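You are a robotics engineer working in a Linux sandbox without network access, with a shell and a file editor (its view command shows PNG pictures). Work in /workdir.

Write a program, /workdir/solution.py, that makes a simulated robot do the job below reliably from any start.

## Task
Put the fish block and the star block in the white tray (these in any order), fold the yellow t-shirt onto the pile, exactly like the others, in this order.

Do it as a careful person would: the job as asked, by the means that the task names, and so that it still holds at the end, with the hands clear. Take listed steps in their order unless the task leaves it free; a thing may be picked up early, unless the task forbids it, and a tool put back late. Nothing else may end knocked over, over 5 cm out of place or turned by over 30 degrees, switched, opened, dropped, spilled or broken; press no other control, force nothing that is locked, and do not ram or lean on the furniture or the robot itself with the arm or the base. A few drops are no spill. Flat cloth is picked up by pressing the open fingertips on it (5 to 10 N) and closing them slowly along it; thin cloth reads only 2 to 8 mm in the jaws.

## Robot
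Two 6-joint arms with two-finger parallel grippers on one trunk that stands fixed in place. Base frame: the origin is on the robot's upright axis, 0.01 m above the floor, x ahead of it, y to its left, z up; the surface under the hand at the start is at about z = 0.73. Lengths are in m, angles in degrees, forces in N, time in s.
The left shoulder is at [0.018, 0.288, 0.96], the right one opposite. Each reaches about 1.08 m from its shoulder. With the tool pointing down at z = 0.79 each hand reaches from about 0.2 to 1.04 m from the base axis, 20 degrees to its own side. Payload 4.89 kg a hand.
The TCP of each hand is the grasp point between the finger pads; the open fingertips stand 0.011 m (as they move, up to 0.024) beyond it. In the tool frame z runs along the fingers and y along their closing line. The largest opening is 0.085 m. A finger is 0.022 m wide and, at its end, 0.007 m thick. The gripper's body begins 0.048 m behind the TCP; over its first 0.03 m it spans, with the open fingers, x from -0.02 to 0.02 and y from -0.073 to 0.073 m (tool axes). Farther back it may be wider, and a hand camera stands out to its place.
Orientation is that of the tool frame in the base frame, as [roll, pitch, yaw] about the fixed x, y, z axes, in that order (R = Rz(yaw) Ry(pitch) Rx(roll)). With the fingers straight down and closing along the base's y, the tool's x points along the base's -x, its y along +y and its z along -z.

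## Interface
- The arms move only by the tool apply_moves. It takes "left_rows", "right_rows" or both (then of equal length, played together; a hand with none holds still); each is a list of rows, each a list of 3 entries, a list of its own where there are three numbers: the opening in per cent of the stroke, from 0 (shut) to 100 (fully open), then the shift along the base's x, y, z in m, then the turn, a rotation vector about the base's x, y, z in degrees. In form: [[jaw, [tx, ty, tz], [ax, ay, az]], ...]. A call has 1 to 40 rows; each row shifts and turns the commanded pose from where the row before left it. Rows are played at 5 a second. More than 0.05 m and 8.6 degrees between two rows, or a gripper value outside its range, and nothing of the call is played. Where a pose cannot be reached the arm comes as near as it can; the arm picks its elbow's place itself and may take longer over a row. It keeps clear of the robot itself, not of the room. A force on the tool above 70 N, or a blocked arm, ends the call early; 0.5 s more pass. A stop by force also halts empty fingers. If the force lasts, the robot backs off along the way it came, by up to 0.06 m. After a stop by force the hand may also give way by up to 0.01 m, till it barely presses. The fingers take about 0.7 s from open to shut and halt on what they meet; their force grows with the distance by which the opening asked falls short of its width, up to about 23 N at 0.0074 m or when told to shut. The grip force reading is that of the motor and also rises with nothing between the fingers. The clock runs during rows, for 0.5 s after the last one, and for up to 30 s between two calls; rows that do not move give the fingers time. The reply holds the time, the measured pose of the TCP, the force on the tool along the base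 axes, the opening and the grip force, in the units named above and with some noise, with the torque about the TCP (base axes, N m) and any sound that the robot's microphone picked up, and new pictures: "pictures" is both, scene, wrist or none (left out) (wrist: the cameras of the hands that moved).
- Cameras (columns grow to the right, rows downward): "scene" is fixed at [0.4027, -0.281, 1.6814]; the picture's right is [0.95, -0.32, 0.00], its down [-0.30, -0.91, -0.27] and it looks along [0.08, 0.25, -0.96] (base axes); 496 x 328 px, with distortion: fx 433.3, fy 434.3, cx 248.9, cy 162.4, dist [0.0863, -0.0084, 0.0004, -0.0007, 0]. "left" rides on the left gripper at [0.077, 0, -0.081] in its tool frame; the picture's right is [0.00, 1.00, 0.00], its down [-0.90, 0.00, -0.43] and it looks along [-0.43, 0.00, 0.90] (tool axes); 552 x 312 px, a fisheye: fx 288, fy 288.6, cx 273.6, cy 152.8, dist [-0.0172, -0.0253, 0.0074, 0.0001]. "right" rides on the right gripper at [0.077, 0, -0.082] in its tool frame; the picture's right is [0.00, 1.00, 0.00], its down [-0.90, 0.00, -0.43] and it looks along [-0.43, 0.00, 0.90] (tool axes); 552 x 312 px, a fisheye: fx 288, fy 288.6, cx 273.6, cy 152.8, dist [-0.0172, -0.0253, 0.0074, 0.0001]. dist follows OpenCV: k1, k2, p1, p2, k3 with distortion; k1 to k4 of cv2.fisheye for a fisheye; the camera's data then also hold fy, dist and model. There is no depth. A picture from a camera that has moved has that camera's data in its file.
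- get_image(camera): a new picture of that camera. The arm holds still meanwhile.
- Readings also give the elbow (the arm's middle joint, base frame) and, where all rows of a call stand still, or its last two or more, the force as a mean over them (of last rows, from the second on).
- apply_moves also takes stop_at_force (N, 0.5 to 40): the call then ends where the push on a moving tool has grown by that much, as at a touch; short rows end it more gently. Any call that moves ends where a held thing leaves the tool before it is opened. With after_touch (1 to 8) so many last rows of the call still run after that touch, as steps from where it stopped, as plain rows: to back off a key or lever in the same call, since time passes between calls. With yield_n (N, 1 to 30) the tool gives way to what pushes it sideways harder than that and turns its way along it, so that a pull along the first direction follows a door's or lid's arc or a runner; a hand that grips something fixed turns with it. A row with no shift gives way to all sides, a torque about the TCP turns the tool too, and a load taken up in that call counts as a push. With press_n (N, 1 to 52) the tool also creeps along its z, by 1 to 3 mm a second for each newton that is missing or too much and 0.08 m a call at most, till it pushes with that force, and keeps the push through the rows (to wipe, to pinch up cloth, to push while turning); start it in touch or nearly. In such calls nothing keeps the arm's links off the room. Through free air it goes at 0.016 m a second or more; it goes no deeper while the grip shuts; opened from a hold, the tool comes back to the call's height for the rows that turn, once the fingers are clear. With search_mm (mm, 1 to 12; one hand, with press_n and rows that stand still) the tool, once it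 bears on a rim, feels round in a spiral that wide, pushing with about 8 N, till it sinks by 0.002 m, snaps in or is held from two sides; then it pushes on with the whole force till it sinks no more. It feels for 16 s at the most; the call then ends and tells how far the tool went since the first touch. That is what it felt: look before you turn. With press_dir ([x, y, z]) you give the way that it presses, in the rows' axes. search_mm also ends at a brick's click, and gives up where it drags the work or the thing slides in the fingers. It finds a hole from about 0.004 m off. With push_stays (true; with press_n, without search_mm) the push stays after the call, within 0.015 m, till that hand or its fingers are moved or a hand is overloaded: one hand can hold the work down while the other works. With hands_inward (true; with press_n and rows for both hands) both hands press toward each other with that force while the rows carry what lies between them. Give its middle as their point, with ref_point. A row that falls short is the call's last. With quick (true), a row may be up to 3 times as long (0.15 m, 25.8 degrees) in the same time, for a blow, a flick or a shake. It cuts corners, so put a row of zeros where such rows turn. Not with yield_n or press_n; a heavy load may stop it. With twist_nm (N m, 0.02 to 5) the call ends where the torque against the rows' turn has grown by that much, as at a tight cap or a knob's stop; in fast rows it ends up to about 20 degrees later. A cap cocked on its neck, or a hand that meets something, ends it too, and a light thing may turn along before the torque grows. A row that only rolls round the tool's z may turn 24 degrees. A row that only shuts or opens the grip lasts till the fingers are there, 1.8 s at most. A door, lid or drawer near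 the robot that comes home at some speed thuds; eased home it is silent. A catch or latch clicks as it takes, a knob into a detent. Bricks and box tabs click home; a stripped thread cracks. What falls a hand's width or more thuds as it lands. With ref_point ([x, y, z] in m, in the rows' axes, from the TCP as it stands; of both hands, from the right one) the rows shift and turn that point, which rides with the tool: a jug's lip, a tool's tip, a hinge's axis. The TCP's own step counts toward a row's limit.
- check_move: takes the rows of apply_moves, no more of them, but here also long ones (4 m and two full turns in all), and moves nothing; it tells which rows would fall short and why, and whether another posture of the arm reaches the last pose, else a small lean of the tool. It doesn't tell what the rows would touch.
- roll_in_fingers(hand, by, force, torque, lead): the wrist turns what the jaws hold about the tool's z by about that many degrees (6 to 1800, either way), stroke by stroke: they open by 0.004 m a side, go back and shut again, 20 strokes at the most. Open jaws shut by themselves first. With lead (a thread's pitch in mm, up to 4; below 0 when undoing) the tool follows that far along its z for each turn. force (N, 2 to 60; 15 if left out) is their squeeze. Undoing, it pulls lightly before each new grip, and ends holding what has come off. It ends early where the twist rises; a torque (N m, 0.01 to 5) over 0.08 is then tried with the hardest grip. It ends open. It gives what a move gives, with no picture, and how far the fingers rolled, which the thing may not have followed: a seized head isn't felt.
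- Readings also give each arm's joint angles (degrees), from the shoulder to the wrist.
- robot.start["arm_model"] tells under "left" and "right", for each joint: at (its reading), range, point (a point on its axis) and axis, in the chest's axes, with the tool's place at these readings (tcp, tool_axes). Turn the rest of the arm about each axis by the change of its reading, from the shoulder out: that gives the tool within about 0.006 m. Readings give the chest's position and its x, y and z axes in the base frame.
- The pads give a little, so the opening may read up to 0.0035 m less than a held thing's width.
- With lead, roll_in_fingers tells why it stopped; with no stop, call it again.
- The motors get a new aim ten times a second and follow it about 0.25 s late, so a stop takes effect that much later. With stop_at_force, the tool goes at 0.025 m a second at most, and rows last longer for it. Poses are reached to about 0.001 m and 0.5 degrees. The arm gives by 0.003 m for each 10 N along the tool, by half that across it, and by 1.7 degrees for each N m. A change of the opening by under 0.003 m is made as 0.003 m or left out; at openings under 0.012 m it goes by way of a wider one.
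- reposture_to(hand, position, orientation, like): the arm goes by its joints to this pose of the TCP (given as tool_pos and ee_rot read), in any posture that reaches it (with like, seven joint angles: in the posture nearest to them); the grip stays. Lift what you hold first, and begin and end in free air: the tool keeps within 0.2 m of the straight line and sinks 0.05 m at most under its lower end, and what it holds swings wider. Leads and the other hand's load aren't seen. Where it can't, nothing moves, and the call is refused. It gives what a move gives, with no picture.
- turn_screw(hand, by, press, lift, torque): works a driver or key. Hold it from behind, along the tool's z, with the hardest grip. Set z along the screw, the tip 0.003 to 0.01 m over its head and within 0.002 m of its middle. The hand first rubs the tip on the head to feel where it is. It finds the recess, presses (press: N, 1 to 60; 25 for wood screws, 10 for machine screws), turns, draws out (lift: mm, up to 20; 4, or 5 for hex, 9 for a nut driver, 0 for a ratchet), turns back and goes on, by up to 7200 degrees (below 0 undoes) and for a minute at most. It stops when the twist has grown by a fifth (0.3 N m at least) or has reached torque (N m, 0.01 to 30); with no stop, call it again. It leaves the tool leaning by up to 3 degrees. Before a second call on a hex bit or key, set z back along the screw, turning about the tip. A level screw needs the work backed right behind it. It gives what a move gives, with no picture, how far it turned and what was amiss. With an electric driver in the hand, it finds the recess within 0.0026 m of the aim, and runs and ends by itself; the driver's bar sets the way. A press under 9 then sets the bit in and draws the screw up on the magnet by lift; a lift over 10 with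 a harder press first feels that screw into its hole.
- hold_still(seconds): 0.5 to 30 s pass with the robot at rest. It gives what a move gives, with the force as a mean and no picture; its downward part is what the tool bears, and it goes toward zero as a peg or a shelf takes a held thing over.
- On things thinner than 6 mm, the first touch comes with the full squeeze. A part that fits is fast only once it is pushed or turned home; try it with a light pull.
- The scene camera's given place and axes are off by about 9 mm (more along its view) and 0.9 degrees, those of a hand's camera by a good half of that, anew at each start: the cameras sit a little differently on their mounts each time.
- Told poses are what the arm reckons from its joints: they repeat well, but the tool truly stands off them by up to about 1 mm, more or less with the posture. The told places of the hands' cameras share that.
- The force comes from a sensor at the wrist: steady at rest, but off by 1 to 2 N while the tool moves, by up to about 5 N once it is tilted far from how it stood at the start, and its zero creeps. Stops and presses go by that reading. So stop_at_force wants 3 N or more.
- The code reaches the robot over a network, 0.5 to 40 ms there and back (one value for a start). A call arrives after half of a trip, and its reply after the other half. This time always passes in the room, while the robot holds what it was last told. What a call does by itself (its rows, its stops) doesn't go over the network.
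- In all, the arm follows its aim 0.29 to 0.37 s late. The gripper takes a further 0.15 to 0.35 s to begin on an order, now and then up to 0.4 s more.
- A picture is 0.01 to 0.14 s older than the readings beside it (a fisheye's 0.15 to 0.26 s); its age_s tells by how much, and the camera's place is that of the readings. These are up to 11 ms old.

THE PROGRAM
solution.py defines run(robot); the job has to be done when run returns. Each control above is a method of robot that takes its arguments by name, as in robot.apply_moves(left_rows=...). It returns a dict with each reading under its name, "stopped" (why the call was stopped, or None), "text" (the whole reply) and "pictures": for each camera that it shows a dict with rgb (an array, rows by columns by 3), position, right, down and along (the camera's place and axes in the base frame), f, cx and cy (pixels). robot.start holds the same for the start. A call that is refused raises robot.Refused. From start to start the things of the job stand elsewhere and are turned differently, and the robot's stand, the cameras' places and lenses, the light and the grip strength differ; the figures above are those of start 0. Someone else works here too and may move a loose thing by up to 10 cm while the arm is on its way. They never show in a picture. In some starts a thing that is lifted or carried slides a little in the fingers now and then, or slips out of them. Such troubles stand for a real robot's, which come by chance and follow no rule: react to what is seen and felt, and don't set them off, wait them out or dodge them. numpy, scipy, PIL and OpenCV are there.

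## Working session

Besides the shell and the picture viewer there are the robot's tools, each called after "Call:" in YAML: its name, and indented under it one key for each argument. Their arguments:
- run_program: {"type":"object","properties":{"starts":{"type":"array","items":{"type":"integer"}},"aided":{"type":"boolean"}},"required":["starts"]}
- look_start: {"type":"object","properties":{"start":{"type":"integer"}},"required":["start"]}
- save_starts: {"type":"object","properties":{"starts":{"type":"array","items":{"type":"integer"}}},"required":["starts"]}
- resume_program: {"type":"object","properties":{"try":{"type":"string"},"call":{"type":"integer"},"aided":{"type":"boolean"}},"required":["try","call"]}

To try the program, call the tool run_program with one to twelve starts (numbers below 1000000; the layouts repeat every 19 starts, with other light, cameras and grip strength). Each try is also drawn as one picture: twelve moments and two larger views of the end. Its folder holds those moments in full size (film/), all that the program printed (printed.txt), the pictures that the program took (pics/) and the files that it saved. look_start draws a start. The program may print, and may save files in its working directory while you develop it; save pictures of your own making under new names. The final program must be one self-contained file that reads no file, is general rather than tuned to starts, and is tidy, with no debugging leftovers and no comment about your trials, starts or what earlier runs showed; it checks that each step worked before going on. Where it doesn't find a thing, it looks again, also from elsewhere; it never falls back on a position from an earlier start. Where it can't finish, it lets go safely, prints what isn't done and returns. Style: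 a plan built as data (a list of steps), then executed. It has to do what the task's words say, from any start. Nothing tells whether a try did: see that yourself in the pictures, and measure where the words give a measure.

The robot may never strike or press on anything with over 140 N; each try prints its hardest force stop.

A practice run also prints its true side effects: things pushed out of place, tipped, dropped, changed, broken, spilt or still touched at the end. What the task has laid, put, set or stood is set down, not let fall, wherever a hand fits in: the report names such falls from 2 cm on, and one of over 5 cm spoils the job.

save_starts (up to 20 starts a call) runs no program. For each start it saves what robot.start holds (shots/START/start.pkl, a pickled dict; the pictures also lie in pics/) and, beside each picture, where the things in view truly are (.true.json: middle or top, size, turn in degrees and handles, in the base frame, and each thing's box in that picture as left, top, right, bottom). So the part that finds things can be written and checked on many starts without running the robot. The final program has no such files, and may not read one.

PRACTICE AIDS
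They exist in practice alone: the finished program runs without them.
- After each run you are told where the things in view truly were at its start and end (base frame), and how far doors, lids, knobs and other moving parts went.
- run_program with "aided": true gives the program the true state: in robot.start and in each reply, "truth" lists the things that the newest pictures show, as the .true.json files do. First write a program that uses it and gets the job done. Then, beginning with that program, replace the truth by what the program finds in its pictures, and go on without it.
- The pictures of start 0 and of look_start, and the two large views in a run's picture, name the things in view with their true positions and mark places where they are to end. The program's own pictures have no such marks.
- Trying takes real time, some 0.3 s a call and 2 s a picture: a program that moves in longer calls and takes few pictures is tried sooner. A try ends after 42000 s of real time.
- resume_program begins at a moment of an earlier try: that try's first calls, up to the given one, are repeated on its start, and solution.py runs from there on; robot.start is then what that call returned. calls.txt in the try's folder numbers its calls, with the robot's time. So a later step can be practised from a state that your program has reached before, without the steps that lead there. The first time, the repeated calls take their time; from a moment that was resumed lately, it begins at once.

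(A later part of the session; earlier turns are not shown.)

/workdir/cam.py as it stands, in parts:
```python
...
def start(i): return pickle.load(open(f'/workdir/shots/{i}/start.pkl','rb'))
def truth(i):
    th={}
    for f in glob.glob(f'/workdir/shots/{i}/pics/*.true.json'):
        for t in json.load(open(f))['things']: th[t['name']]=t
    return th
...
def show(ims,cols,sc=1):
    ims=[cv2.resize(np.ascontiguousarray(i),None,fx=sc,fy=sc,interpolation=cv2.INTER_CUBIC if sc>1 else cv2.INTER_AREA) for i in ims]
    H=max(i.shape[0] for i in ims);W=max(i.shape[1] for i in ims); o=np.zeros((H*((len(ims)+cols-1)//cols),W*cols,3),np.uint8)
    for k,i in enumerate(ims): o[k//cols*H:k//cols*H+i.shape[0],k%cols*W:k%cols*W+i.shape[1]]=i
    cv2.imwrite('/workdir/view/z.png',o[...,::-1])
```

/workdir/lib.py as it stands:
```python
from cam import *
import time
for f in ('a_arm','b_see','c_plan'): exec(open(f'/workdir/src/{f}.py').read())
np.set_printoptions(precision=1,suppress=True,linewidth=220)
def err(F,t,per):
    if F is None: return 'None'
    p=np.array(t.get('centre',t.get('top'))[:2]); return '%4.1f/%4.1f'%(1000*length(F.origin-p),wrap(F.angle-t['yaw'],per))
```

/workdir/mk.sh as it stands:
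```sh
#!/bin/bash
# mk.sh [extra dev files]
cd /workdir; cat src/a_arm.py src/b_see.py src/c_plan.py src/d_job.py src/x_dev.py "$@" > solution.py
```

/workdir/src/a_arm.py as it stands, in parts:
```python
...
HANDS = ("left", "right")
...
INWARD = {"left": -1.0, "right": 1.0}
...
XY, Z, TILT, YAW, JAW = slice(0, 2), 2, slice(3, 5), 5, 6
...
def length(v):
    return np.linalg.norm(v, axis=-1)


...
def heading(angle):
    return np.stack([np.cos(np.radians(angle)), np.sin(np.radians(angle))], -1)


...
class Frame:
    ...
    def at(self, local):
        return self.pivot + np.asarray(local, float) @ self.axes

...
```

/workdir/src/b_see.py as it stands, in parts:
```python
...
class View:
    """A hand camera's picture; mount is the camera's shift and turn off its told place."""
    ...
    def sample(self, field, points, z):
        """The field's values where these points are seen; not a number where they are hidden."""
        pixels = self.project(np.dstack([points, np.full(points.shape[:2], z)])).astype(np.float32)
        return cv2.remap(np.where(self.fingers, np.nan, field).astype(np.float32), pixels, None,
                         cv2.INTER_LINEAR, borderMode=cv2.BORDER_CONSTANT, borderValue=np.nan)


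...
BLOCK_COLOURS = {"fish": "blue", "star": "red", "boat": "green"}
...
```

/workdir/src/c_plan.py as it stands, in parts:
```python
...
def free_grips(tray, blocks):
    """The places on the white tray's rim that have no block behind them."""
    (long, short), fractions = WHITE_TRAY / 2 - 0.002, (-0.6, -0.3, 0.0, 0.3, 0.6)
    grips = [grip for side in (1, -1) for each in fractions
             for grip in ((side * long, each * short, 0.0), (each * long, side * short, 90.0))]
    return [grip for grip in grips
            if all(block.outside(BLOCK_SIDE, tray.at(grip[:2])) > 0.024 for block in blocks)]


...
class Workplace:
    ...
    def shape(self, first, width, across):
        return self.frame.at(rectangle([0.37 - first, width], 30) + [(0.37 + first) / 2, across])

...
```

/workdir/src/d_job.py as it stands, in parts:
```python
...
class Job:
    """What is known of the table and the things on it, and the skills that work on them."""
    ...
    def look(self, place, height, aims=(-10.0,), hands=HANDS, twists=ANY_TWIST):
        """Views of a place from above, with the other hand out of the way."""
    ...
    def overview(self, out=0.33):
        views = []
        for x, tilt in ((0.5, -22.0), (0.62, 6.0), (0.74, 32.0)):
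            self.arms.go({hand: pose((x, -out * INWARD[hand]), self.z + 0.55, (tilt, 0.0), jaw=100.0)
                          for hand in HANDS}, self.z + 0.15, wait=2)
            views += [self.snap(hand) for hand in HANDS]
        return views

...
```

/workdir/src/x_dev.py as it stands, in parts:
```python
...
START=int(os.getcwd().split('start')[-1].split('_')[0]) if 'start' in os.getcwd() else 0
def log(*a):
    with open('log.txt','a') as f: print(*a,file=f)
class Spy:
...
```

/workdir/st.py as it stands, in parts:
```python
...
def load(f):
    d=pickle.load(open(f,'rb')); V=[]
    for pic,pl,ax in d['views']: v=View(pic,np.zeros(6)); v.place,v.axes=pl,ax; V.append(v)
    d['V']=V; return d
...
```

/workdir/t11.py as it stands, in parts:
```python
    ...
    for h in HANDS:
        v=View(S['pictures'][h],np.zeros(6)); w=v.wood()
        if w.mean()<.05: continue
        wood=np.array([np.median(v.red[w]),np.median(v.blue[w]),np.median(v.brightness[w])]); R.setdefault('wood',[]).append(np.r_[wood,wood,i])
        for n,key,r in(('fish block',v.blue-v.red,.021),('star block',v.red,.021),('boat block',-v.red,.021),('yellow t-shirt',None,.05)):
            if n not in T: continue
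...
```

Call:
save_starts:
  starts: [340,341,342,343,344,345,346,347,348,349,350,351,352,353,354,355,356,357,358,359]

```text
shots/340: start.pkl, pics/000_scene.true.json, pics/000_right.true.json, pics/000_left.true.json
shots/341: start.pkl, pics/000_scene.true.json, pics/000_right.true.json, pics/000_left.true.json
shots/342: start.pkl, pics/000_scene.true.json, pics/000_right.true.json, pics/000_left.true.json
shots/343: start.pkl, pics/000_scene.true.json, pics/000_right.true.json, pics/000_left.true.json
shots/344: start.pkl, pics/000_scene.true.json, pics/000_right.true.json, pics/000_left.true.json
shots/345: start.pkl, pics/000_scene.true.json, pics/000_right.true.json, pics/000_left.true.json
shots/346: start.pkl, pics/000_scene.true.json, pics/000_right.true.json, pics/000_left.true.json
shots/347: start.pkl, pics/000_scene.true.json, pics/000_right.true.json, pics/000_left.true.json
shots/348: start.pkl, pics/000_scene.true.json, pics/000_right.true.json, pics/000_left.true.json
shots/349: start.pkl, pics/000_scene.true.json, pics/000_right.true.json, pics/000_left.true.json
shots/350: start.pkl, pics/000_scene.true.json, pics/000_right.true.json, pics/000_left.true.json
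shots/351: start.pkl, pics/000_scene.true.json, pics/000_right.true.json, pics/000_left.true.json
shots/352: start.pkl, pics/000_scene.true.json, pics/000_right.true.json, pics/000_left.true.json
shots/353: start.pkl, pics/000_scene.true.json, pics/000_right.true.json, pics/000_left.true.json
shots/354: start.pkl, pics/000_scene.true.json, pics/000_right.true.json, pics/000_left.true.json
shots/355: start.pkl, pics/000_scene.true.json, pics/000_right.true.json, pics/000_left.true.json
shots/356: start.pkl, pics/000_scene.true.json, pics/000_right.true.json, pics/000_left.true.json
shots/357: start.pkl, pics/000_scene.true.json, pics/000_right.true.json, pics/000_left.true.json
shots/358: start.pkl, pics/000_scene.true.json, pics/000_right.true.json, pics/000_left.true.json
shots/359: start.pkl, pics/000_scene.true.json, pics/000_right.true.json, pics/000_left.true.json
```

Call:
save_starts:
  starts: [360,361,362,363,364,365,366,367,368,369,370,371,372,373,374,375,376,377,378,379]

```text
shots/360: start.pkl, pics/000_scene.true.json, pics/000_right.true.json, pics/000_left.true.json
shots/361: start.pkl, pics/000_scene.true.json, pics/000_right.true.json, pics/000_left.true.json
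shots/362: start.pkl, pics/000_scene.true.json, pics/000_right.true.json, pics/000_left.true.json
shots/363: start.pkl, pics/000_scene.true.json, pics/000_right.true.json, pics/000_left.true.json
shots/364: start.pkl, pics/000_scene.true.json, pics/000_right.true.json, pics/000_left.true.json
shots/365: start.pkl, pics/000_scene.true.json, pics/000_right.true.json, pics/000_left.true.json
shots/366: start.pkl, pics/000_scene.true.json, pics/000_right.true.json, pics/000_left.true.json
shots/367: start.pkl, pics/000_scene.true.json, pics/000_right.true.json, pics/000_left.true.json
shots/368: start.pkl, pics/000_scene.true.json, pics/000_right.true.json, pics/000_left.true.json
shots/369: start.pkl, pics/000_scene.true.json, pics/000_right.true.json, pics/000_left.true.json
shots/370: start.pkl, pics/000_scene.true.json, pics/000_right.true.json, pics/000_left.true.json
shots/371: start.pkl, pics/000_scene.true.json, pics/000_right.true.json, pics/000_left.true.json
shots/372: start.pkl, pics/000_scene.true.json, pics/000_right.true.json, pics/000_left.true.json
shots/373: start.pkl, pics/000_scene.true.json, pics/000_right.true.json, pics/000_left.true.json
shots/374: start.pkl, pics/000_scene.true.json, pics/000_right.true.json, pics/000_left.true.json
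shots/375: start.pkl, pics/000_scene.true.json, pics/000_right.true.json, pics/000_left.true.json
shots/376: start.pkl, pics/000_scene.true.json, pics/000_right.true.json, pics/000_left.true.json
shots/377: start.pkl, pics/000_scene.true.json, pics/000_right.true.json, pics/000_left.true.json
shots/378: start.pkl, pics/000_scene.true.json, pics/000_right.true.json, pics/000_left.true.json
shots/379: start.pkl, pics/000_scene.true.json, pics/000_right.true.json, pics/000_left.true.json
```

```bash
cd /workdir
cat > t12.py <<'E'
from st import *
np.set_printoptions(precision=2)
L=[]
for i in sorted(int(x.split('/')[-1]) for x in glob.glob('shots/*')):
    T=truth(i); S=start(i)
    if 'white tray' not in T or 'fish block' not in T: continue
    c=np.array(T['white tray']['top']); f=np.array(T['fish block']['centre']); f[2]=c[2]
    for h in HANDS:
        v=View(S['pictures'][h],np.zeros(6)); P=(np.array([c,f])[:,None,:2]+heading(np.arange(0,360,6.))*np.array([.13,.06])[:,None,None])
        x=np.array([v.sample(a,P,c[2]).ravel() for a in(v.red,v.blue,v.brightness)])
        if np.isfinite(x[0]).sum()>15: L.append(np.r_[np.nanmedian(x,1),(v.picture['rgb'].min(-1)>245).mean(),v.picture['rgb'].mean(),i,h=='right'])
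L=np.array(L); np.save('tints.npy',L); print(len(L)); ims=[]
for k,n in enumerate(('red','blue','bright','white','mean')):
    o=L[:,k].argsort(); print(n,np.percentile(L[:,k],[5,50,95]),*['%d%s:%.2f'%(L[j,5],'lr'[int(L[j,6])],L[j,k]) for j in np.r_[o[:5],o[-5:]]])
    for j in ([o[1],o[-1],o[-2]] if k==0 else [o[0],o[1],o[-3]] if k==1 else o[:2] if k==2 else o[-3:] if k==3 else o[:1]):
        im=start(int(L[j,5]))['pictures'][HANDS[int(L[j,6])]]['rgb'].copy(); cv2.putText(im,'%d'%L[j,5],(5,300),0,.8,(0,255,0),2); ims.append(im)
show(ims,4,.6)
E
python t12.py
```

```text
278
red [0.   0.07 0.12] 301l:-0.10 83r:-0.07 333r:-0.07 350l:-0.02 371r:-0.00 5l:0.14 72r:0.14 348l:0.15 7r:0.17 45r:0.17
blue [-0.26 -0.2  -0.13] 2l:-0.32 45r:-0.29 324r:-0.28 63r:-0.27 348l:-0.27 362l:-0.11 376l:-0.07 327l:-0.06 301l:-0.02 46r:-0.01
bright [177.6  215.05 248.08] 374r:139.46 327l:151.36 335r:157.29 4l:159.10 63l:163.47 300l:258.43 40r:258.46 39l:258.50 46r:258.65 376l:258.66
white [0.   0.   0.03] 0l:0.00 379l:0.00 1l:0.00 1r:0.00 375r:0.00 356r:0.06 322l:0.06 39l:0.07 376l:0.09 46r:0.24
mean [128.37 156.42 184.27] 374r:102.44 335r:112.43 1r:116.70 63l:119.41 4l:121.72 362l:190.89 39l:199.93 371l:201.57 46r:204.98 376l:205.09
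```

View /workdir/view/z.png

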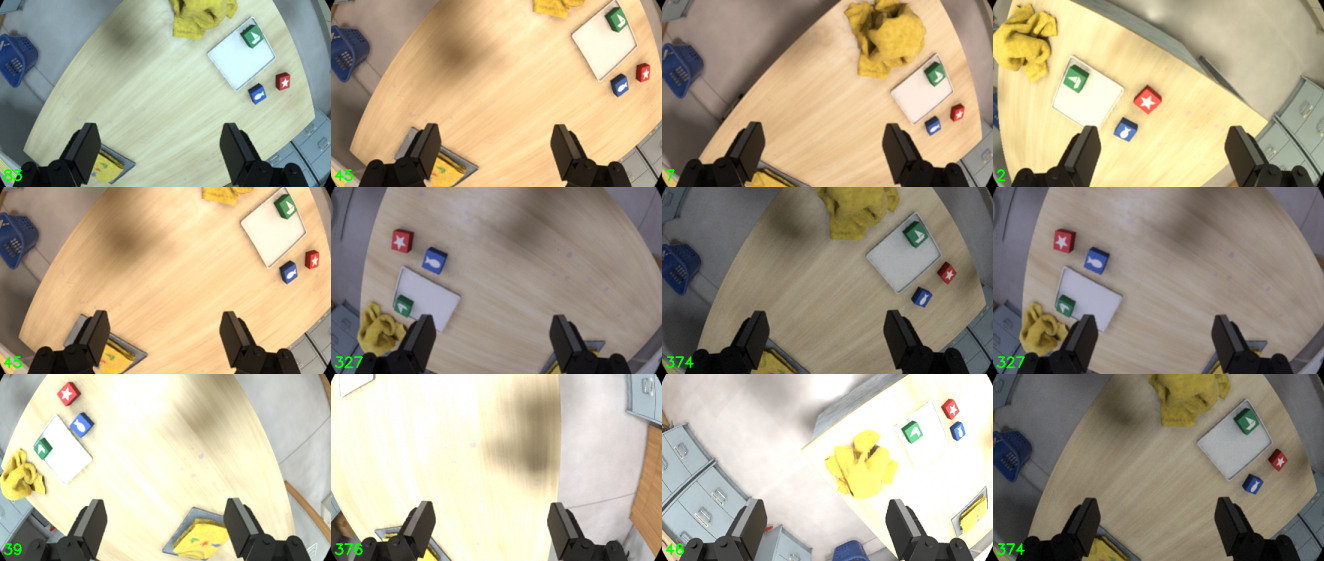

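```bash
cd /workdir && cat > t13.py <<'E'
from st import *
np.set_printoptions(precision=3)
L=np.load('tints.npy'); F=[]
for row in L:
    p=start(int(row[5]))['pictures'][HANDS[int(row[6])]]; rgb=p['rgb'].astype(float)+4
    r,c=np.indices(rgb.shape[:2]); a,b=abs(c-p['cx'])/p['f'],(r-p['cy'])/p['f']
    m=(b>.25)&(abs(a-.42-.35*(b-.25))<.04); x=rgb[m].mean(0); F.append([np.log(x[0]/x[1]),np.log(x[2]/x[1]),x[1],np.percentile(rgb[m][:,1],99)])
F=np.array(F); ok=L[:,2]<235; print(np.percentile(F,[0,5,50,95,100],0).T); print(np.percentile((L[:,:2]-F[:,:2])[ok],[0,2,10,50,90,98,100],0).T, np.corrcoef(F[:,2],L[:,2])[0,1])
W=pickle.load(open('worlds.pkl','rb')); from collections import defaultdict; G=defaultdict(list)
for i in sorted(int(x.split('/')[-1]) for x in glob.glob('shots/*')):
    T=truth(i); k=[n for n in('white tray','fish block','star block') if n in T]
    if not k: G['?'].append(i); continue
    c=np.array(T[k[0]].get('centre',T[k[0]].get('top'))[:2]); d={j:length(W[j][k[0].split()[0]][0]-c) for j in W if j%19==i%19}; j=min(d,key=d.get)
    G[j if d[j]<.015 else 'new%d'%(i%19)].append(i if d[j]<.015 else (i,c.round(2).tolist()))
for k,v in G.items(): print(k,len(v),v if isinstance(k,str) or k>18 or k in(3,10) else '',end=' ; ')
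E
python t13.py; echo; cat src/e3.py t2.py worlds.py
```

```text
[[ -0.189  -0.042   0.026   0.109   0.181]
 [ -0.273  -0.175  -0.084  -0.007   0.091]
 [ 22.382  35.466  47.874  73.467  92.412]
 [ 43.     62.7   105.5   228.15  259.   ]]
[[-0.081 -0.023  0.01   0.053  0.092  0.117  0.155]
 [-0.242 -0.208 -0.171 -0.115 -0.061 -0.015  0.005]] 0.32859190662814175
0 7  ; 1 7  ; 2 2  ; 3 9 [3, 41, 60, 79, 98, 307, 326, 345, 364] ; 4 7  ; 5 5  ; 6 7  ; 7 6  ; 8 7  ; 9 7  ; 10 4 [10, 314, 352, 371] ; 11 7  ; 12 7  ; 13 7  ; 14 7  ; 15 4  ; 16 8  ; 17 8  ; 18 8  ; 40 5 [40, 59, 306, 344, 363] ; 48 4 [48, 67, 86, 333] ; 64 2 [64, 330] ; 72 4 [72, 300, 338, 376] ; 
CAMERA=np.array([0.077,0.0,-0.081]); CAMERA_SLANT=25.5
def view_pose(arms,hand,target,height,aims=(-10.0,),twist=None):
    """cost, poses"""
    out=target[XY]-ARM_AXIS[hand][XY]; best=(np.inf,None)
    for back in (0,.03,-.05,.06,-.1,.1,.15,.2,.26,.33,.4,.5):
        eye=target+np.r_[-back*unit(out),height]
        for yaw in bearing(out)+(np.arange(-150.,151,30) if twist is None else np.array([twist])):
            sight=unit(target-eye); x=-np.r_[heading(yaw),0]; x=unit(x-sight*(x@sight)); qs=[]
            for aim in aims:
                R=np.column_stack([x,np.cross(sight,x),sight])@Rotation.from_euler('y',CAMERA_SLANT+aim,degrees=True).as_matrix()
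                qs.append(pose_of_tool(hand,eye-R@CAMERA,R,100))
            P=Posture(hand,np.array(qs)); c=100*abs(back)+abs(yaw-arms.now[hand][YAW])/100+abs(yaw-bearing(out))/200
            if P.possible().all() and P.stretch.max()<.805 and c<best[0]: best=(c,qs)
        if best[1] is not None: break
    return best
def run(robot):
    r=Spy(robot); a=Arms(r); T=r.T; z=.74; M={h:np.zeros(6) for h in HANDS}; D={}
    def snap(h): return r.get_image(camera=h)['pictures'][h]
    def look(xy,H,aims=(-10.,),hand=None,twist=None):
        o={h:view_pose(a,h,np.r_[xy,z],H,aims,twist) for h in([hand] if hand else HANDS)}; h=min(o,key=lambda h:o[h][0]); P=[]; log('look',h,o[h][0])
        for q in o[h][1]:
            a.move(a.route_to({h:q},z+.15)+[{h:q},{}],.6,110); P.append(snap(h))
        return h,P
    S=[]
    for x,tilt in((.5,-22),(.66,10)):
        a.move([{h:pose((x,-.33*INWARD[h]),z+.55,(tilt,0),0,100) for h in HANDS},{'rows':2}],.5,90); S+=[(h,snap(h)) for h in HANDS]
    D['survey']=S; V=[View(p,M[h]) for h,p in S]; table=Table(V,z); Y=find_yellow_things(V,table)
    B={n:find_block(V,table,n) for n in BLOCK_COLOURS}; log(B,Y)
    c=(np.array(T['fish block']['centre'])+T['star block']['centre']+T['white tray']['top'])[:2]/3
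    D['cal']={h:sum([look(c,H,(aim,),h,tw)[1] for H,aim,tw in((.4,-6,0),(.22,-10,75*INWARD[h]),(.33,-16,140*INWARD[h]),(.25,-10,-70*INWARD[h]))],[]) for h in HANDS}
    D['tray']=look(np.array(T['white tray']['top'][:2]),.3,(2,-24))
    D['heap']=look(np.array(T['yellow t-shirt']['centre'][:2]),.42,(0,-22))
    D['truth']=T; pickle.dump(D,open('D.pkl','wb')); Y.sort(key=lambda p:-length(p-T['yellow t-shirt']['centre'][:2]))
    D['pile']=look(Y[0],.34,(2,-24))
    D['truth']=T; D['pt']=[t for t in r.get_image(camera=D['pile'][0])['truth'] if t['name'][:4] in('fold','stoc')]
    pickle.dump(D,open('D.pkl','wb'))
from lib import *
from multiprocessing import Pool
def one(i):
    d=D(i); T=d['truth']; z=T['fish block']['foot_top_z'][0]; t0=time.time()
    V=[View(p,np.zeros(6)) for h,p in d['survey']]; table=Table(V,z)
    B={n:find_block(V,table,n) for n in BLOCK_COLOURS}; o=[i]+[err(B[n],T[n+' block'],90)[:4] for n in B]
    Y=find_yellow_things(V,table); o+=[Y and int(1000*length(Y[1]-T['yellow t-shirt']['centre'][:2]))]
    C={h:[View(p,np.zeros(6)) for p in d['cal'][h]] for h in HANDS}
    M,w=calibrate(C,{n:np.array(T[n+' block']['centre'][:2])+.005 for n in B},z)
    o+=['| w %.1f'%(w)]
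    for h in HANDS: o+=[err(find_block(C[h][1:2]+C[h][3:],table,n,np.array(T[n+' block']['centre'][:2])),T[n+' block'],90) for n in ('fish','star')]
    h,P=d['tray']; o+=['| tray',err(find_tray([View(P[0],M[h])],table,np.array(T['boat block']['centre'][:2]),WHITE_TRAY,.08),T['white tray'],180)]
    if 'pile' in d:
        h,P=d['pile']; V=[View(p,M[h]) for p in P]; pt=sorted(d['pt'],key=lambda t:-t['centre'][2]); g=np.array(pt[0]['centre'][:2])+.015
        a,b=find_pile(V,table,g); o+=['| pile',err(a,pt[-1],360),1000*b.local(pt[0]['centre'][:2])]
    return o+['%.1fs'%(time.time()-t0)],(M,z)
R=Pool(2).map(one,DS)
for o,_ in R: print(*o)
pickle.dump({i:r[1] for i,r in zip(DS,R)},open('cal.pkl','wb'))
from lib import *
import os
L={}
def fr(t,off=0): return Frame(np.array(t.get('centre',t.get('top'))[:2]),t['yaw']+off)
for l in range(19):
    if l+19 in DS: d=D(l+19); T=d['truth']; P=[p for h,p in d['survey']]
    else: p,T=survey(l); d={}; P=list(p.values()); T=T if isinstance(T,dict) else {t['name']:t for t in T}
    z=T['fish block']['foot_top_z'][0]; V=[View(p,np.zeros(6)) for p in P]; tb=Table(V,z); W=fr(T['white tray'])
    t=T['yellow t-shirt']; c=np.array(t['centre'][:2]); k=np.argsort(c@tb.normals.T-tb.offsets)[:2]; o=np.linalg.solve(tb.normals[k],tb.offsets[k])
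    ang=min(bearing(tb.normals[k]),key=lambda a:abs(wrap(a-W.angle-180))); TF=Frame(o,ang)
    if 'pt' in d: S=fr([t for t in d['pt'] if t['name']=='stock tray'][0],90)
    else:
        for v in V: v.fingers[:]=0
        pp=tb.patch; m=np.any([pp.coloured([v],'yellow',z+.04) for v in V],0)&(length(pp.points-TF.at([.75,.38]))<.3); g=pp.points[m].mean(0); tb.offsets-=.5; S=find_tray(V,tb,g,STOCK_TRAY,.06) or Frame(g,ang-90+wrap(enclosing_box(pp.points[m])[0].angle-ang,90)); S.angle=ang-90+wrap(S.angle-ang+90,180)
    th=dict(table=TF,stock=S,heap=Frame(c,bearing(np.array(t['neck'][:2])-c)),white=W,**{n:fr(T[n+' block']) for n in BLOCK_COLOURS})
    L[l]={n:(W.local(F.origin),F.angle-W.angle) for n,F in th.items()}
out={}; seen=[]
st={i:fr(truth(i)['white tray']) for i in sorted(map(int,os.listdir('shots')))}; st.update({i:fr(D(i)['truth']['white tray']) for i in DS})
for i,W in st.items():
    if any(j%19==i%19 and length(X.origin-W.origin)<.01 for j,X in seen): continue
    seen.append((i,W)); out[i]=w={n:(W.at(p),wrap(W.angle+a)) for n,(p,a) in L[i%19].items()}
    S=Frame(*w['stock']); TF=Frame(*w['table']); H=Frame(*w['heap']); sp=S.at([[a*.123,b*.075] for a in(1,-1) for b in(1,-1)])
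    print(i,'table',(100*TF.origin).round(),round(TF.angle),'stock uv',(100*TF.local(S.origin)).round(),'collar',round(S.angle),'rim reach %.2f'%min(length(sp-ARM_AXIS[h][XY]).min() for h in HANDS),'A l/r',*['%.2f'%length(H.at([.01,.105])-ARM_AXIS[h][XY]) for h in HANDS],'B l/r',*['%.2f'%length(H.at([.035,-.087])-ARM_AXIS[h][XY]) for h in HANDS],'Bx %.2f'%H.at([.035,-.087])[0])
pickle.dump(out,open('worlds.pkl','wb'))
```

```bash
cd /workdir && cat > src/g1.py <<'E'

def run(robot):
    r=Spy(robot); J=Job(r); T=r.T; P=lambda V:[v.picture for v in V]; D={}
    D['survey']=P(J.overview()); J.z=T['fish block']['foot_top_z'][0]; at=lambda n:np.array(T[n].get('centre',T[n].get('top'))[:2])
    W=pickle.load(open('/workdir/worlds.pkl','rb')); D['stand']=k=min((j for j in W if j%19==START%19),key=lambda j:length(W[j]['white'][0]-at('white tray')))
    mid=np.mean([W[k][n][0] for n in BLOCK_COLOURS],0)
    for h in HANDS:
        D[h]=d={}
        d['cal']=P([v for H,aim,tw in((0.26,-10,-70),(0.4,-6,0),(0.24,-10,70),(0.33,-14,140)) for v in J.look(mid,H,[aim],[h],[tw*INWARD[h]])])
        d['tray']=P(J.look(at('white tray'),.3,hands=[h])); d['heap']=P(J.look(at('yellow t-shirt'),.42,hands=[h]))
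    D['pile']=P(J.look(W[k]['stock'][0],.36,(0.,-20.))); D['pilehand']=h=min(HANDS,key=lambda h:length(J.arms.now[h][XY]-D['pile'][0]['position'][:2]))
    D['pt']=[t for t in r.get_image(camera=h)['truth'] if t['name'][:4] in('fold','stoc')]; D['truth']=T
    pickle.dump(D,open('G.pkl','wb'))
E
./mk.sh src/g1.py
```

```text
(no output)
```

Call:
run_program:
  starts: [301,83,327,46,376,39,40,54,45,374,14,300]
  aided: true

```text
start 301: the program ran to its end; ended at 37 s after 38 calls; force stops 0; side effects: none; picture: runs/031_start301/film.png
truly, at the start (base frame, m): fish block middle [0.701, -0.001, 0.746], turned 117.0 degrees; white tray top [0.586, -0.071, 0.736], turned 132.0 degrees; star block middle [0.649, 0.058, 0.746], turned 140.0 degrees; yellow t-shirt middle [0.452, -0.237, 0.766], its own corners (two of the hem, then the upper outer ends) [[0.5, -0.148, 0.735], [0.431, -0.209, 0.733], [0.352, -0.232, 0.736], [0.542, -0.284, 0.733]], the middle of its top edge [0.411, -0.332, 0.742], 23% lying open; boat block middle [0.53, -0.061, 0.75], turned 132.0 degrees; print block tray middle [0.586, -0.071, 0.737], turned 132.0 degrees
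truly, at the end (base frame, m): fish block middle [0.701, -0.001, 0.746], turned 117.0 degrees; white tray top [0.586, -0.071, 0.736], turned 132.0 degrees; star block middle [0.649, 0.058, 0.746], turned 140.0 degrees; yellow t-shirt middle [0.452, -0.237, 0.766], its own corners (two of the hem, then the upper outer ends) [[0.5, -0.148, 0.735], [0.431, -0.209, 0.733], [0.352, -0.232, 0.736], [0.542, -0.284, 0.733]], the middle of its top edge [0.411, -0.332, 0.742], 23% lying open; folded yellow t-shirt middle [1.014, -0.528, 0.766], turned 134.0 degrees; folded yellow t-shirt middle [1.013, -0.524, 0.746], turned 133.0 degrees; stock tray middle [1.012, -0.526, 0.737], turned 133.0 degrees

start 83: the program ran to its end; ended at 38 s after 38 calls; force stops 0; side effects: none; picture: runs/031_start83/film.png
truly, at the start (base frame, m): fish block middle [0.732, -0.076, 0.761], turned 124.0 degrees; white tray top [0.617, -0.139, 0.751], turned 133.0 degrees; star block middle [0.688, 0.019, 0.761], turned 106.0 degrees; yellow t-shirt middle [0.474, -0.278, 0.781], its own corners (two of the hem, then the upper outer ends) [[0.523, -0.189, 0.751], [0.453, -0.249, 0.749], [0.374, -0.271, 0.751], [0.563, -0.326, 0.748]], the middle of its top edge [0.431, -0.372, 0.758], 23% lying open; boat block middle [0.561, -0.129, 0.765], turned 133.0 degrees; print block tray middle [0.617, -0.139, 0.753], turned 133.0 degrees
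truly, at the end (base frame, m): fish block middle [0.732, -0.076, 0.761], turned 124.0 degrees; white tray top [0.617, -0.139, 0.751], turned 133.0 degrees; star block middle [0.688, 0.019, 0.761], turned 106.0 degrees; yellow t-shirt middle [0.474, -0.278, 0.781], its own corners (two of the hem, then the upper outer ends) [[0.523, -0.189, 0.751], [0.453, -0.249, 0.749], [0.374, -0.271, 0.751], [0.563, -0.326, 0.748]], the middle of its top edge [0.431, -0.372, 0.758], 23% lying open; folded yellow t-shirt middle [1.034, -0.628, 0.782], turned 141.0 degrees; folded yellow t-shirt middle [1.035, -0.627, 0.761], turned 140.0 degrees; stock tray middle [1.032, -0.626, 0.753], turned 140.0 degrees

start 327: the program ran to its end; ended at 36 s after 38 calls; force stops 0; side effects: none; picture: runs/031_start327/film.png
truly, at the start (base frame, m): fish block middle [0.638, 0.094, 0.757], turned -116.0 degrees; white tray top [0.757, 0.036, 0.748], turned -120.0 degrees; star block middle [0.586, 0.017, 0.757], turned -107.0 degrees; yellow t-shirt middle [0.875, -0.159, 0.777], its own corners (two of the hem, then the upper outer ends) [[0.779, -0.125, 0.747], [0.85, -0.184, 0.745], [0.886, -0.258, 0.748], [0.907, -0.062, 0.744]], the middle of its top edge [0.975, -0.184, 0.754], 23% lying open; print block tray middle [0.757, 0.036, 0.749], turned -120.0 degrees; boat block middle [0.764, -0.02, 0.761], turned -120.0 degrees
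truly, at the end (base frame, m): fish block middle [0.638, 0.094, 0.757], turned -116.0 degrees; white tray top [0.757, 0.036, 0.748], turned -120.0 degrees; star block middle [0.586, 0.017, 0.757], turned -107.0 degrees; yellow t-shirt middle [0.875, -0.159, 0.777], its own corners (two of the hem, then the upper outer ends) [[0.779, -0.125, 0.747], [0.85, -0.184, 0.745], [0.886, -0.258, 0.748], [0.907, -0.062, 0.744]], the middle of its top edge [0.975, -0.184, 0.754], 23% lying open; folded yellow t-shirt middle [1.046, 0.52, 0.778], turned -101.0 degrees; folded yellow t-shirt middle [1.044, 0.521, 0.757], turned -102.0 degrees; stock tray middle [1.046, 0.517, 0.749], turned -101.0 degrees

start 46: the program ran to its end; ended at 37 s after 38 calls; force stops 0; side effects: none; picture: runs/031_start46/film.png
truly, at the start (base frame, m): fish block middle [0.613, 0.036, 0.744], turned -143.0 degrees; white tray top [0.646, -0.094, 0.735], turned -142.0 degrees; star block middle [0.548, -0.012, 0.744], turned -134.0 degrees; yellow t-shirt middle [0.74, -0.287, 0.764], its own corners (two of the hem, then the upper outer ends) [[0.651, -0.236, 0.734], [0.71, -0.307, 0.732], [0.732, -0.386, 0.734], [0.788, -0.198, 0.731]], the middle of its top edge [0.833, -0.33, 0.741], 23% lying open; boat block middle [0.632, -0.149, 0.748], turned -142.0 degrees; print block tray middle [0.646, -0.094, 0.736], turned -142.0 degrees
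truly, at the end (base frame, m): fish block middle [0.613, 0.036, 0.744], turned -143.0 degrees; white tray top [0.646, -0.094, 0.735], turned -142.0 degrees; star block middle [0.548, -0.012, 0.744], turned -134.0 degrees; yellow t-shirt middle [0.74, -0.287, 0.764], its own corners (two of the hem, then the upper outer ends) [[0.651, -0.236, 0.734], [0.71, -0.307, 0.732], [0.732, -0.386, 0.734], [0.788, -0.198, 0.731]], the middle of its top edge [0.833, -0.33, 0.741], 23% lying open; folded yellow t-shirt middle [1.005, 0.345, 0.765], turned -137.0 degrees; folded yellow t-shirt middle [1.003, 0.345, 0.744], turned -138.0 degrees; stock tray middle [1.003, 0.342, 0.736], turned -138.0 degrees; boat block middle [0.632, -0.149, 0.748], turned -142.0 degrees; print block tray middle [0.646, -0.094, 0.736], turned -142.0 degrees

start 376: the program ran to its end; ended at 38 s after 38 calls; force stops 0; side effects: none; picture: runs/031_start376/film.png
truly, at the start (base frame, m): fish block middle [0.443, 0.259, 0.745], turned 180.0 degrees; white tray top [0.415, 0.126, 0.735], turned -173.0 degrees; star block middle [0.34, 0.256, 0.745], turned -175.0 degrees; yellow t-shirt middle [0.387, -0.091, 0.765], its own corners (two of the hem, then the upper outer ends) [[0.358, 0.007, 0.734], [0.352, -0.085, 0.732], [0.314, -0.158, 0.735], [0.484, -0.059, 0.732]], the middle of its top edge [0.426, -0.186, 0.741], 23% lying open; boat block middle [0.374, 0.086, 0.749], turned -173.0 degrees; print block tray middle [0.415, 0.126, 0.736], turned -173.0 degrees
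truly, at the end (base frame, m): fish block middle [0.443, 0.259, 0.745], turned 180.0 degrees; white tray top [0.415, 0.126, 0.735], turned -173.0 degrees; star block middle [0.34, 0.256, 0.745], turned -175.0 degrees; yellow t-shirt middle [0.387, -0.091, 0.765], its own corners (two of the hem, then the upper outer ends) [[0.358, 0.007, 0.734], [0.352, -0.085, 0.732], [0.314, -0.158, 0.735], [0.484, -0.059, 0.732]], the middle of its top edge [0.426, -0.186, 0.741], 23% lying open; folded yellow t-shirt middle [1.043, 0.192, 0.765], turned -160.0 degrees; folded yellow t-shirt middle [1.043, 0.194, 0.745], turned -161.0 degrees; stock tray middle [1.041, 0.191, 0.736], turned -161.0 degrees

start 39: the program ran to its end; ended at 37 s after 38 calls; force stops 0; side effects: none; picture: runs/031_start39/film.png
truly, at the start (base frame, m): fish block middle [0.659, 0.144, 0.754], turned -140.0 degrees; white tray top [0.731, 0.049, 0.744], turned -144.0 degrees; star block middle [0.573, 0.113, 0.754], turned -146.0 degrees; yellow t-shirt middle [0.815, -0.163, 0.773], its own corners (two of the hem, then the upper outer ends) [[0.732, -0.103, 0.743], [0.784, -0.18, 0.741], [0.798, -0.261, 0.744], [0.872, -0.079, 0.741]], the middle of its top edge [0.904, -0.215, 0.75], 23% lying open; boat block middle [0.715, -0.006, 0.758], turned -144.0 degrees
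truly, at the end (base frame, m): fish block middle [0.659, 0.144, 0.754], turned -140.0 degrees; white tray top [0.731, 0.049, 0.744], turned -144.0 degrees; star block middle [0.573, 0.113, 0.754], turned -146.0 degrees; yellow t-shirt middle [0.815, -0.163, 0.773], its own corners (two of the hem, then the upper outer ends) [[0.732, -0.103, 0.743], [0.784, -0.18, 0.741], [0.798, -0.261, 0.744], [0.872, -0.079, 0.741]], the middle of its top edge [0.904, -0.215, 0.75], 23% lying open; folded yellow t-shirt middle [1.077, 0.488, 0.774], turned -113.0 degrees; folded yellow t-shirt middle [1.073, 0.487, 0.753], turned -114.0 degrees; stock tray middle [1.077, 0.485, 0.745], turned -114.0 degrees

start 40: the program ran to its end; ended at 37 s after 38 calls; force stops 0; side effects: none; picture: runs/031_start40/film.png
truly, at the start (base frame, m): fish block middle [0.632, 0.133, 0.748], turned -122.0 degrees; white tray top [0.734, 0.051, 0.739], turned -124.0 degrees; star block middle [0.575, 0.047, 0.748], turned -133.0 degrees; yellow t-shirt middle [0.885, -0.113, 0.768], its own corners (two of the hem, then the upper outer ends) [[0.783, -0.107, 0.738], [0.868, -0.144, 0.736], [0.922, -0.205, 0.738], [0.889, -0.012, 0.735]], the middle of its top edge [0.988, -0.11, 0.745], 23% lying open; boat block middle [0.737, -0.006, 0.752], turned -124.0 degrees; folded yellow t-shirt middle [0.882, 0.575, 0.769], turned -113.0 degrees; folded yellow t-shirt middle [0.881, 0.575, 0.748], turned -114.0 degrees; stock tray middle [0.882, 0.572, 0.74], turned -114.0 degrees; print block tray middle [0.734, 0.051, 0.74], turned -124.0 degrees
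truly, at the end (base frame, m): fish block middle [0.632, 0.133, 0.748], turned -122.0 degrees; white tray top [0.734, 0.051, 0.739], turned -124.0 degrees; star block middle [0.575, 0.047, 0.748], turned -133.0 degrees; yellow t-shirt middle [0.885, -0.113, 0.768], its own corners (two of the hem, then the upper outer ends) [[0.783, -0.107, 0.738], [0.868, -0.144, 0.736], [0.922, -0.205, 0.738], [0.889, -0.012, 0.735]], the middle of its top edge [0.988, -0.11, 0.745], 23% lying open; folded yellow t-shirt middle [0.882, 0.575, 0.769], turned -113.0 degrees; folded yellow t-shirt middle [0.881, 0.575, 0.748], turned -114.0 degrees; stock tray middle [0.882, 0.572, 0.74], turned -114.0 degrees

start 54: the program ran to its end; ended at 36 s after 38 calls; force stops 0; side effects: none; picture: runs/031_start54/film.png
truly, at the start (base frame, m): fish block middle [0.701, -0.001, 0.763], turned 117.0 degrees; white tray top [0.586, -0.071, 0.753], turned 132.0 degrees; star block middle [0.649, 0.058, 0.763], turned 140.0 degrees; yellow t-shirt middle [0.452, -0.237, 0.783], its own corners (two of the hem, then the upper outer ends) [[0.5, -0.148, 0.752], [0.431, -0.209, 0.75], [0.352, -0.232, 0.753], [0.542, -0.284, 0.75]], the middle of its top edge [0.411, -0.332, 0.76], 23% lying open; boat block middle [0.53, -0.061, 0.767], turned 132.0 degrees; print block tray middle [0.586, -0.071, 0.754], turned 132.0 degrees
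truly, at the end (base frame, m): fish block middle [0.701, -0.001, 0.763], turned 117.0 degrees; white tray top [0.586, -0.071, 0.753], turned 132.0 degrees; star block middle [0.649, 0.058, 0.763], turned 140.0 degrees; yellow t-shirt middle [0.452, -0.237, 0.783], its own corners (two of the hem, then the upper outer ends) [[0.5, -0.148, 0.752], [0.431, -0.209, 0.75], [0.352, -0.232, 0.753], [0.542, -0.284, 0.75]], the middle of its top edge [0.411, -0.332, 0.76], 23% lying open; folded yellow t-shirt middle [1.014, -0.528, 0.783], turned 134.0 degrees; folded yellow t-shirt middle [1.013, -0.524, 0.763], turned 133.0 degrees; stock tray middle [1.012, -0.526, 0.754], turned 133.0 degrees

start 45: the program ran to its end; ended at 37 s after 38 calls; force stops 0; side effects: none; picture: runs/031_start45/film.png
truly, at the start (base frame, m): fish block middle [0.732, -0.076, 0.758], turned 124.0 degrees; white tray top [0.617, -0.139, 0.748], turned 133.0 degrees; star block middle [0.688, 0.019, 0.758], turned 106.0 degrees; yellow t-shirt middle [0.474, -0.278, 0.778], its own corners (two of the hem, then the upper outer ends) [[0.523, -0.189, 0.747], [0.453, -0.249, 0.746], [0.374, -0.271, 0.748], [0.563, -0.326, 0.745]], the middle of its top edge [0.431, -0.372, 0.755], 23% lying open; print block tray middle [0.617, -0.139, 0.75], turned 133.0 degrees; boat block middle [0.561, -0.129, 0.762], turned 133.0 degrees
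truly, at the end (base frame, m): fish block middle [0.732, -0.076, 0.758], turned 124.0 degrees; white tray top [0.617, -0.139, 0.748], turned 133.0 degrees; star block middle [0.688, 0.019, 0.758], turned 106.0 degrees; yellow t-shirt middle [0.474, -0.278, 0.778], its own corners (two of the hem, then the upper outer ends) [[0.523, -0.189, 0.747], [0.453, -0.249, 0.746], [0.374, -0.271, 0.748], [0.563, -0.326, 0.745]], the middle of its top edge [0.431, -0.372, 0.755], 23% lying open; folded yellow t-shirt middle [1.034, -0.628, 0.779], turned 141.0 degrees; folded yellow t-shirt middle [1.035, -0.627, 0.758], turned 140.0 degrees; stock tray middle [1.032, -0.626, 0.75], turned 140.0 degrees

start 374: the program ran to its end; ended at 36 s after 38 calls; force stops 0; side effects: none; picture: runs/031_start374/film.png
truly, at the start (base frame, m): fish block middle [0.683, 0.067, 0.751], turned 159.0 degrees; white tray top [0.563, -0.002, 0.741], turned 134.0 degrees; star block middle [0.607, 0.141, 0.751], turned 145.0 degrees; yellow t-shirt middle [0.42, -0.143, 0.771], its own corners (two of the hem, then the upper outer ends) [[0.462, -0.05, 0.74], [0.397, -0.116, 0.738], [0.32, -0.145, 0.741], [0.513, -0.183, 0.738]], the middle of its top edge [0.386, -0.241, 0.747], 23% lying open; boat block middle [0.506, 0.006, 0.755], turned 134.0 degrees; print block tray middle [0.563, -0.002, 0.742], turned 134.0 degrees
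truly, at the end (base frame, m): fish block middle [0.683, 0.067, 0.751], turned 159.0 degrees; white tray top [0.563, -0.002, 0.741], turned 134.0 degrees; star block middle [0.607, 0.141, 0.751], turned 145.0 degrees; yellow t-shirt middle [0.42, -0.143, 0.771], its own corners (two of the hem, then the upper outer ends) [[0.462, -0.05, 0.74], [0.397, -0.116, 0.738], [0.32, -0.145, 0.741], [0.513, -0.183, 0.738]], the middle of its top edge [0.386, -0.241, 0.747], 23% lying open; folded yellow t-shirt middle [0.991, -0.426, 0.771], turned 123.0 degrees; folded yellow t-shirt middle [0.992, -0.42, 0.751], turned 122.0 degrees; stock tray middle [0.989, -0.424, 0.742], turned 122.0 degrees; boat block middle [0.506, 0.006, 0.755], turned 134.0 degrees

start 14: the program ran to its end; ended at 37 s after 38 calls; force stops 0; side effects: none; picture: runs/031_start14/film.png
truly, at the start (base frame, m): fish block middle [0.768, -0.018, 0.746], turned 139.0 degrees; white tray top [0.653, -0.089, 0.736], turned 130.0 degrees; star block middle [0.729, 0.045, 0.746], turned 136.0 degrees; yellow t-shirt middle [0.492, -0.224, 0.766], its own corners (two of the hem, then the upper outer ends) [[0.546, -0.138, 0.736], [0.473, -0.194, 0.734], [0.393, -0.213, 0.736], [0.579, -0.276, 0.733]], the middle of its top edge [0.445, -0.316, 0.743], 23% lying open; boat block middle [0.597, -0.077, 0.75], turned 130.0 degrees; print block tray middle [0.653, -0.089, 0.738], turned 130.0 degrees
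truly, at the end (base frame, m): fish block middle [0.768, -0.018, 0.746], turned 139.0 degrees; white tray top [0.653, -0.089, 0.736], turned 130.0 degrees; star block middle [0.729, 0.045, 0.746], turned 136.0 degrees; yellow t-shirt middle [0.492, -0.224, 0.766], its own corners (two of the hem, then the upper outer ends) [[0.546, -0.138, 0.736], [0.473, -0.194, 0.734], [0.393, -0.213, 0.736], [0.579, -0.276, 0.733]], the middle of its top edge [0.445, -0.316, 0.743], 23% lying open; folded yellow t-shirt middle [1.015, -0.517, 0.767], turned 119.0 degrees; folded yellow t-shirt middle [1.016, -0.513, 0.746], turned 117.0 degrees; stock tray middle [1.013, -0.515, 0.738], turned 118.0 degrees

start 300: the program ran to its end; ended at 37 s after 38 calls; force stops 0; side effects: none; picture: runs/031_start300/film.png
truly, at the start (base frame, m): fish block middle [0.443, 0.259, 0.747], turned 180.0 degrees; white tray top [0.415, 0.126, 0.737], turned -173.0 degrees; star block middle [0.34, 0.256, 0.747], turned -175.0 degrees; yellow t-shirt middle [0.387, -0.091, 0.767], its own corners (two of the hem, then the upper outer ends) [[0.358, 0.007, 0.737], [0.352, -0.085, 0.735], [0.314, -0.158, 0.737], [0.484, -0.059, 0.734]], the middle of its top edge [0.426, -0.186, 0.744], 23% lying open; boat block middle [0.374, 0.085, 0.751], turned -173.0 degrees; print block tray middle [0.415, 0.126, 0.739], turned -173.0 degrees
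truly, at the end (base frame, m): fish block middle [0.443, 0.259, 0.747], turned 180.0 degrees; white tray top [0.415, 0.126, 0.737], turned -173.0 degrees; star block middle [0.34, 0.256, 0.747], turned -175.0 degrees; yellow t-shirt middle [0.387, -0.091, 0.767], its own corners (two of the hem, then the upper outer ends) [[0.358, 0.007, 0.737], [0.352, -0.085, 0.735], [0.314, -0.158, 0.737], [0.484, -0.059, 0.734]], the middle of its top edge [0.426, -0.186, 0.744], 23% lying open; folded yellow t-shirt middle [1.043, 0.192, 0.768], turned -160.0 degrees; folded yellow t-shirt middle [1.043, 0.194, 0.747], turned -161.0 degrees; stock tray middle [1.041, 0.191, 0.739], turned -161.0 degrees
```

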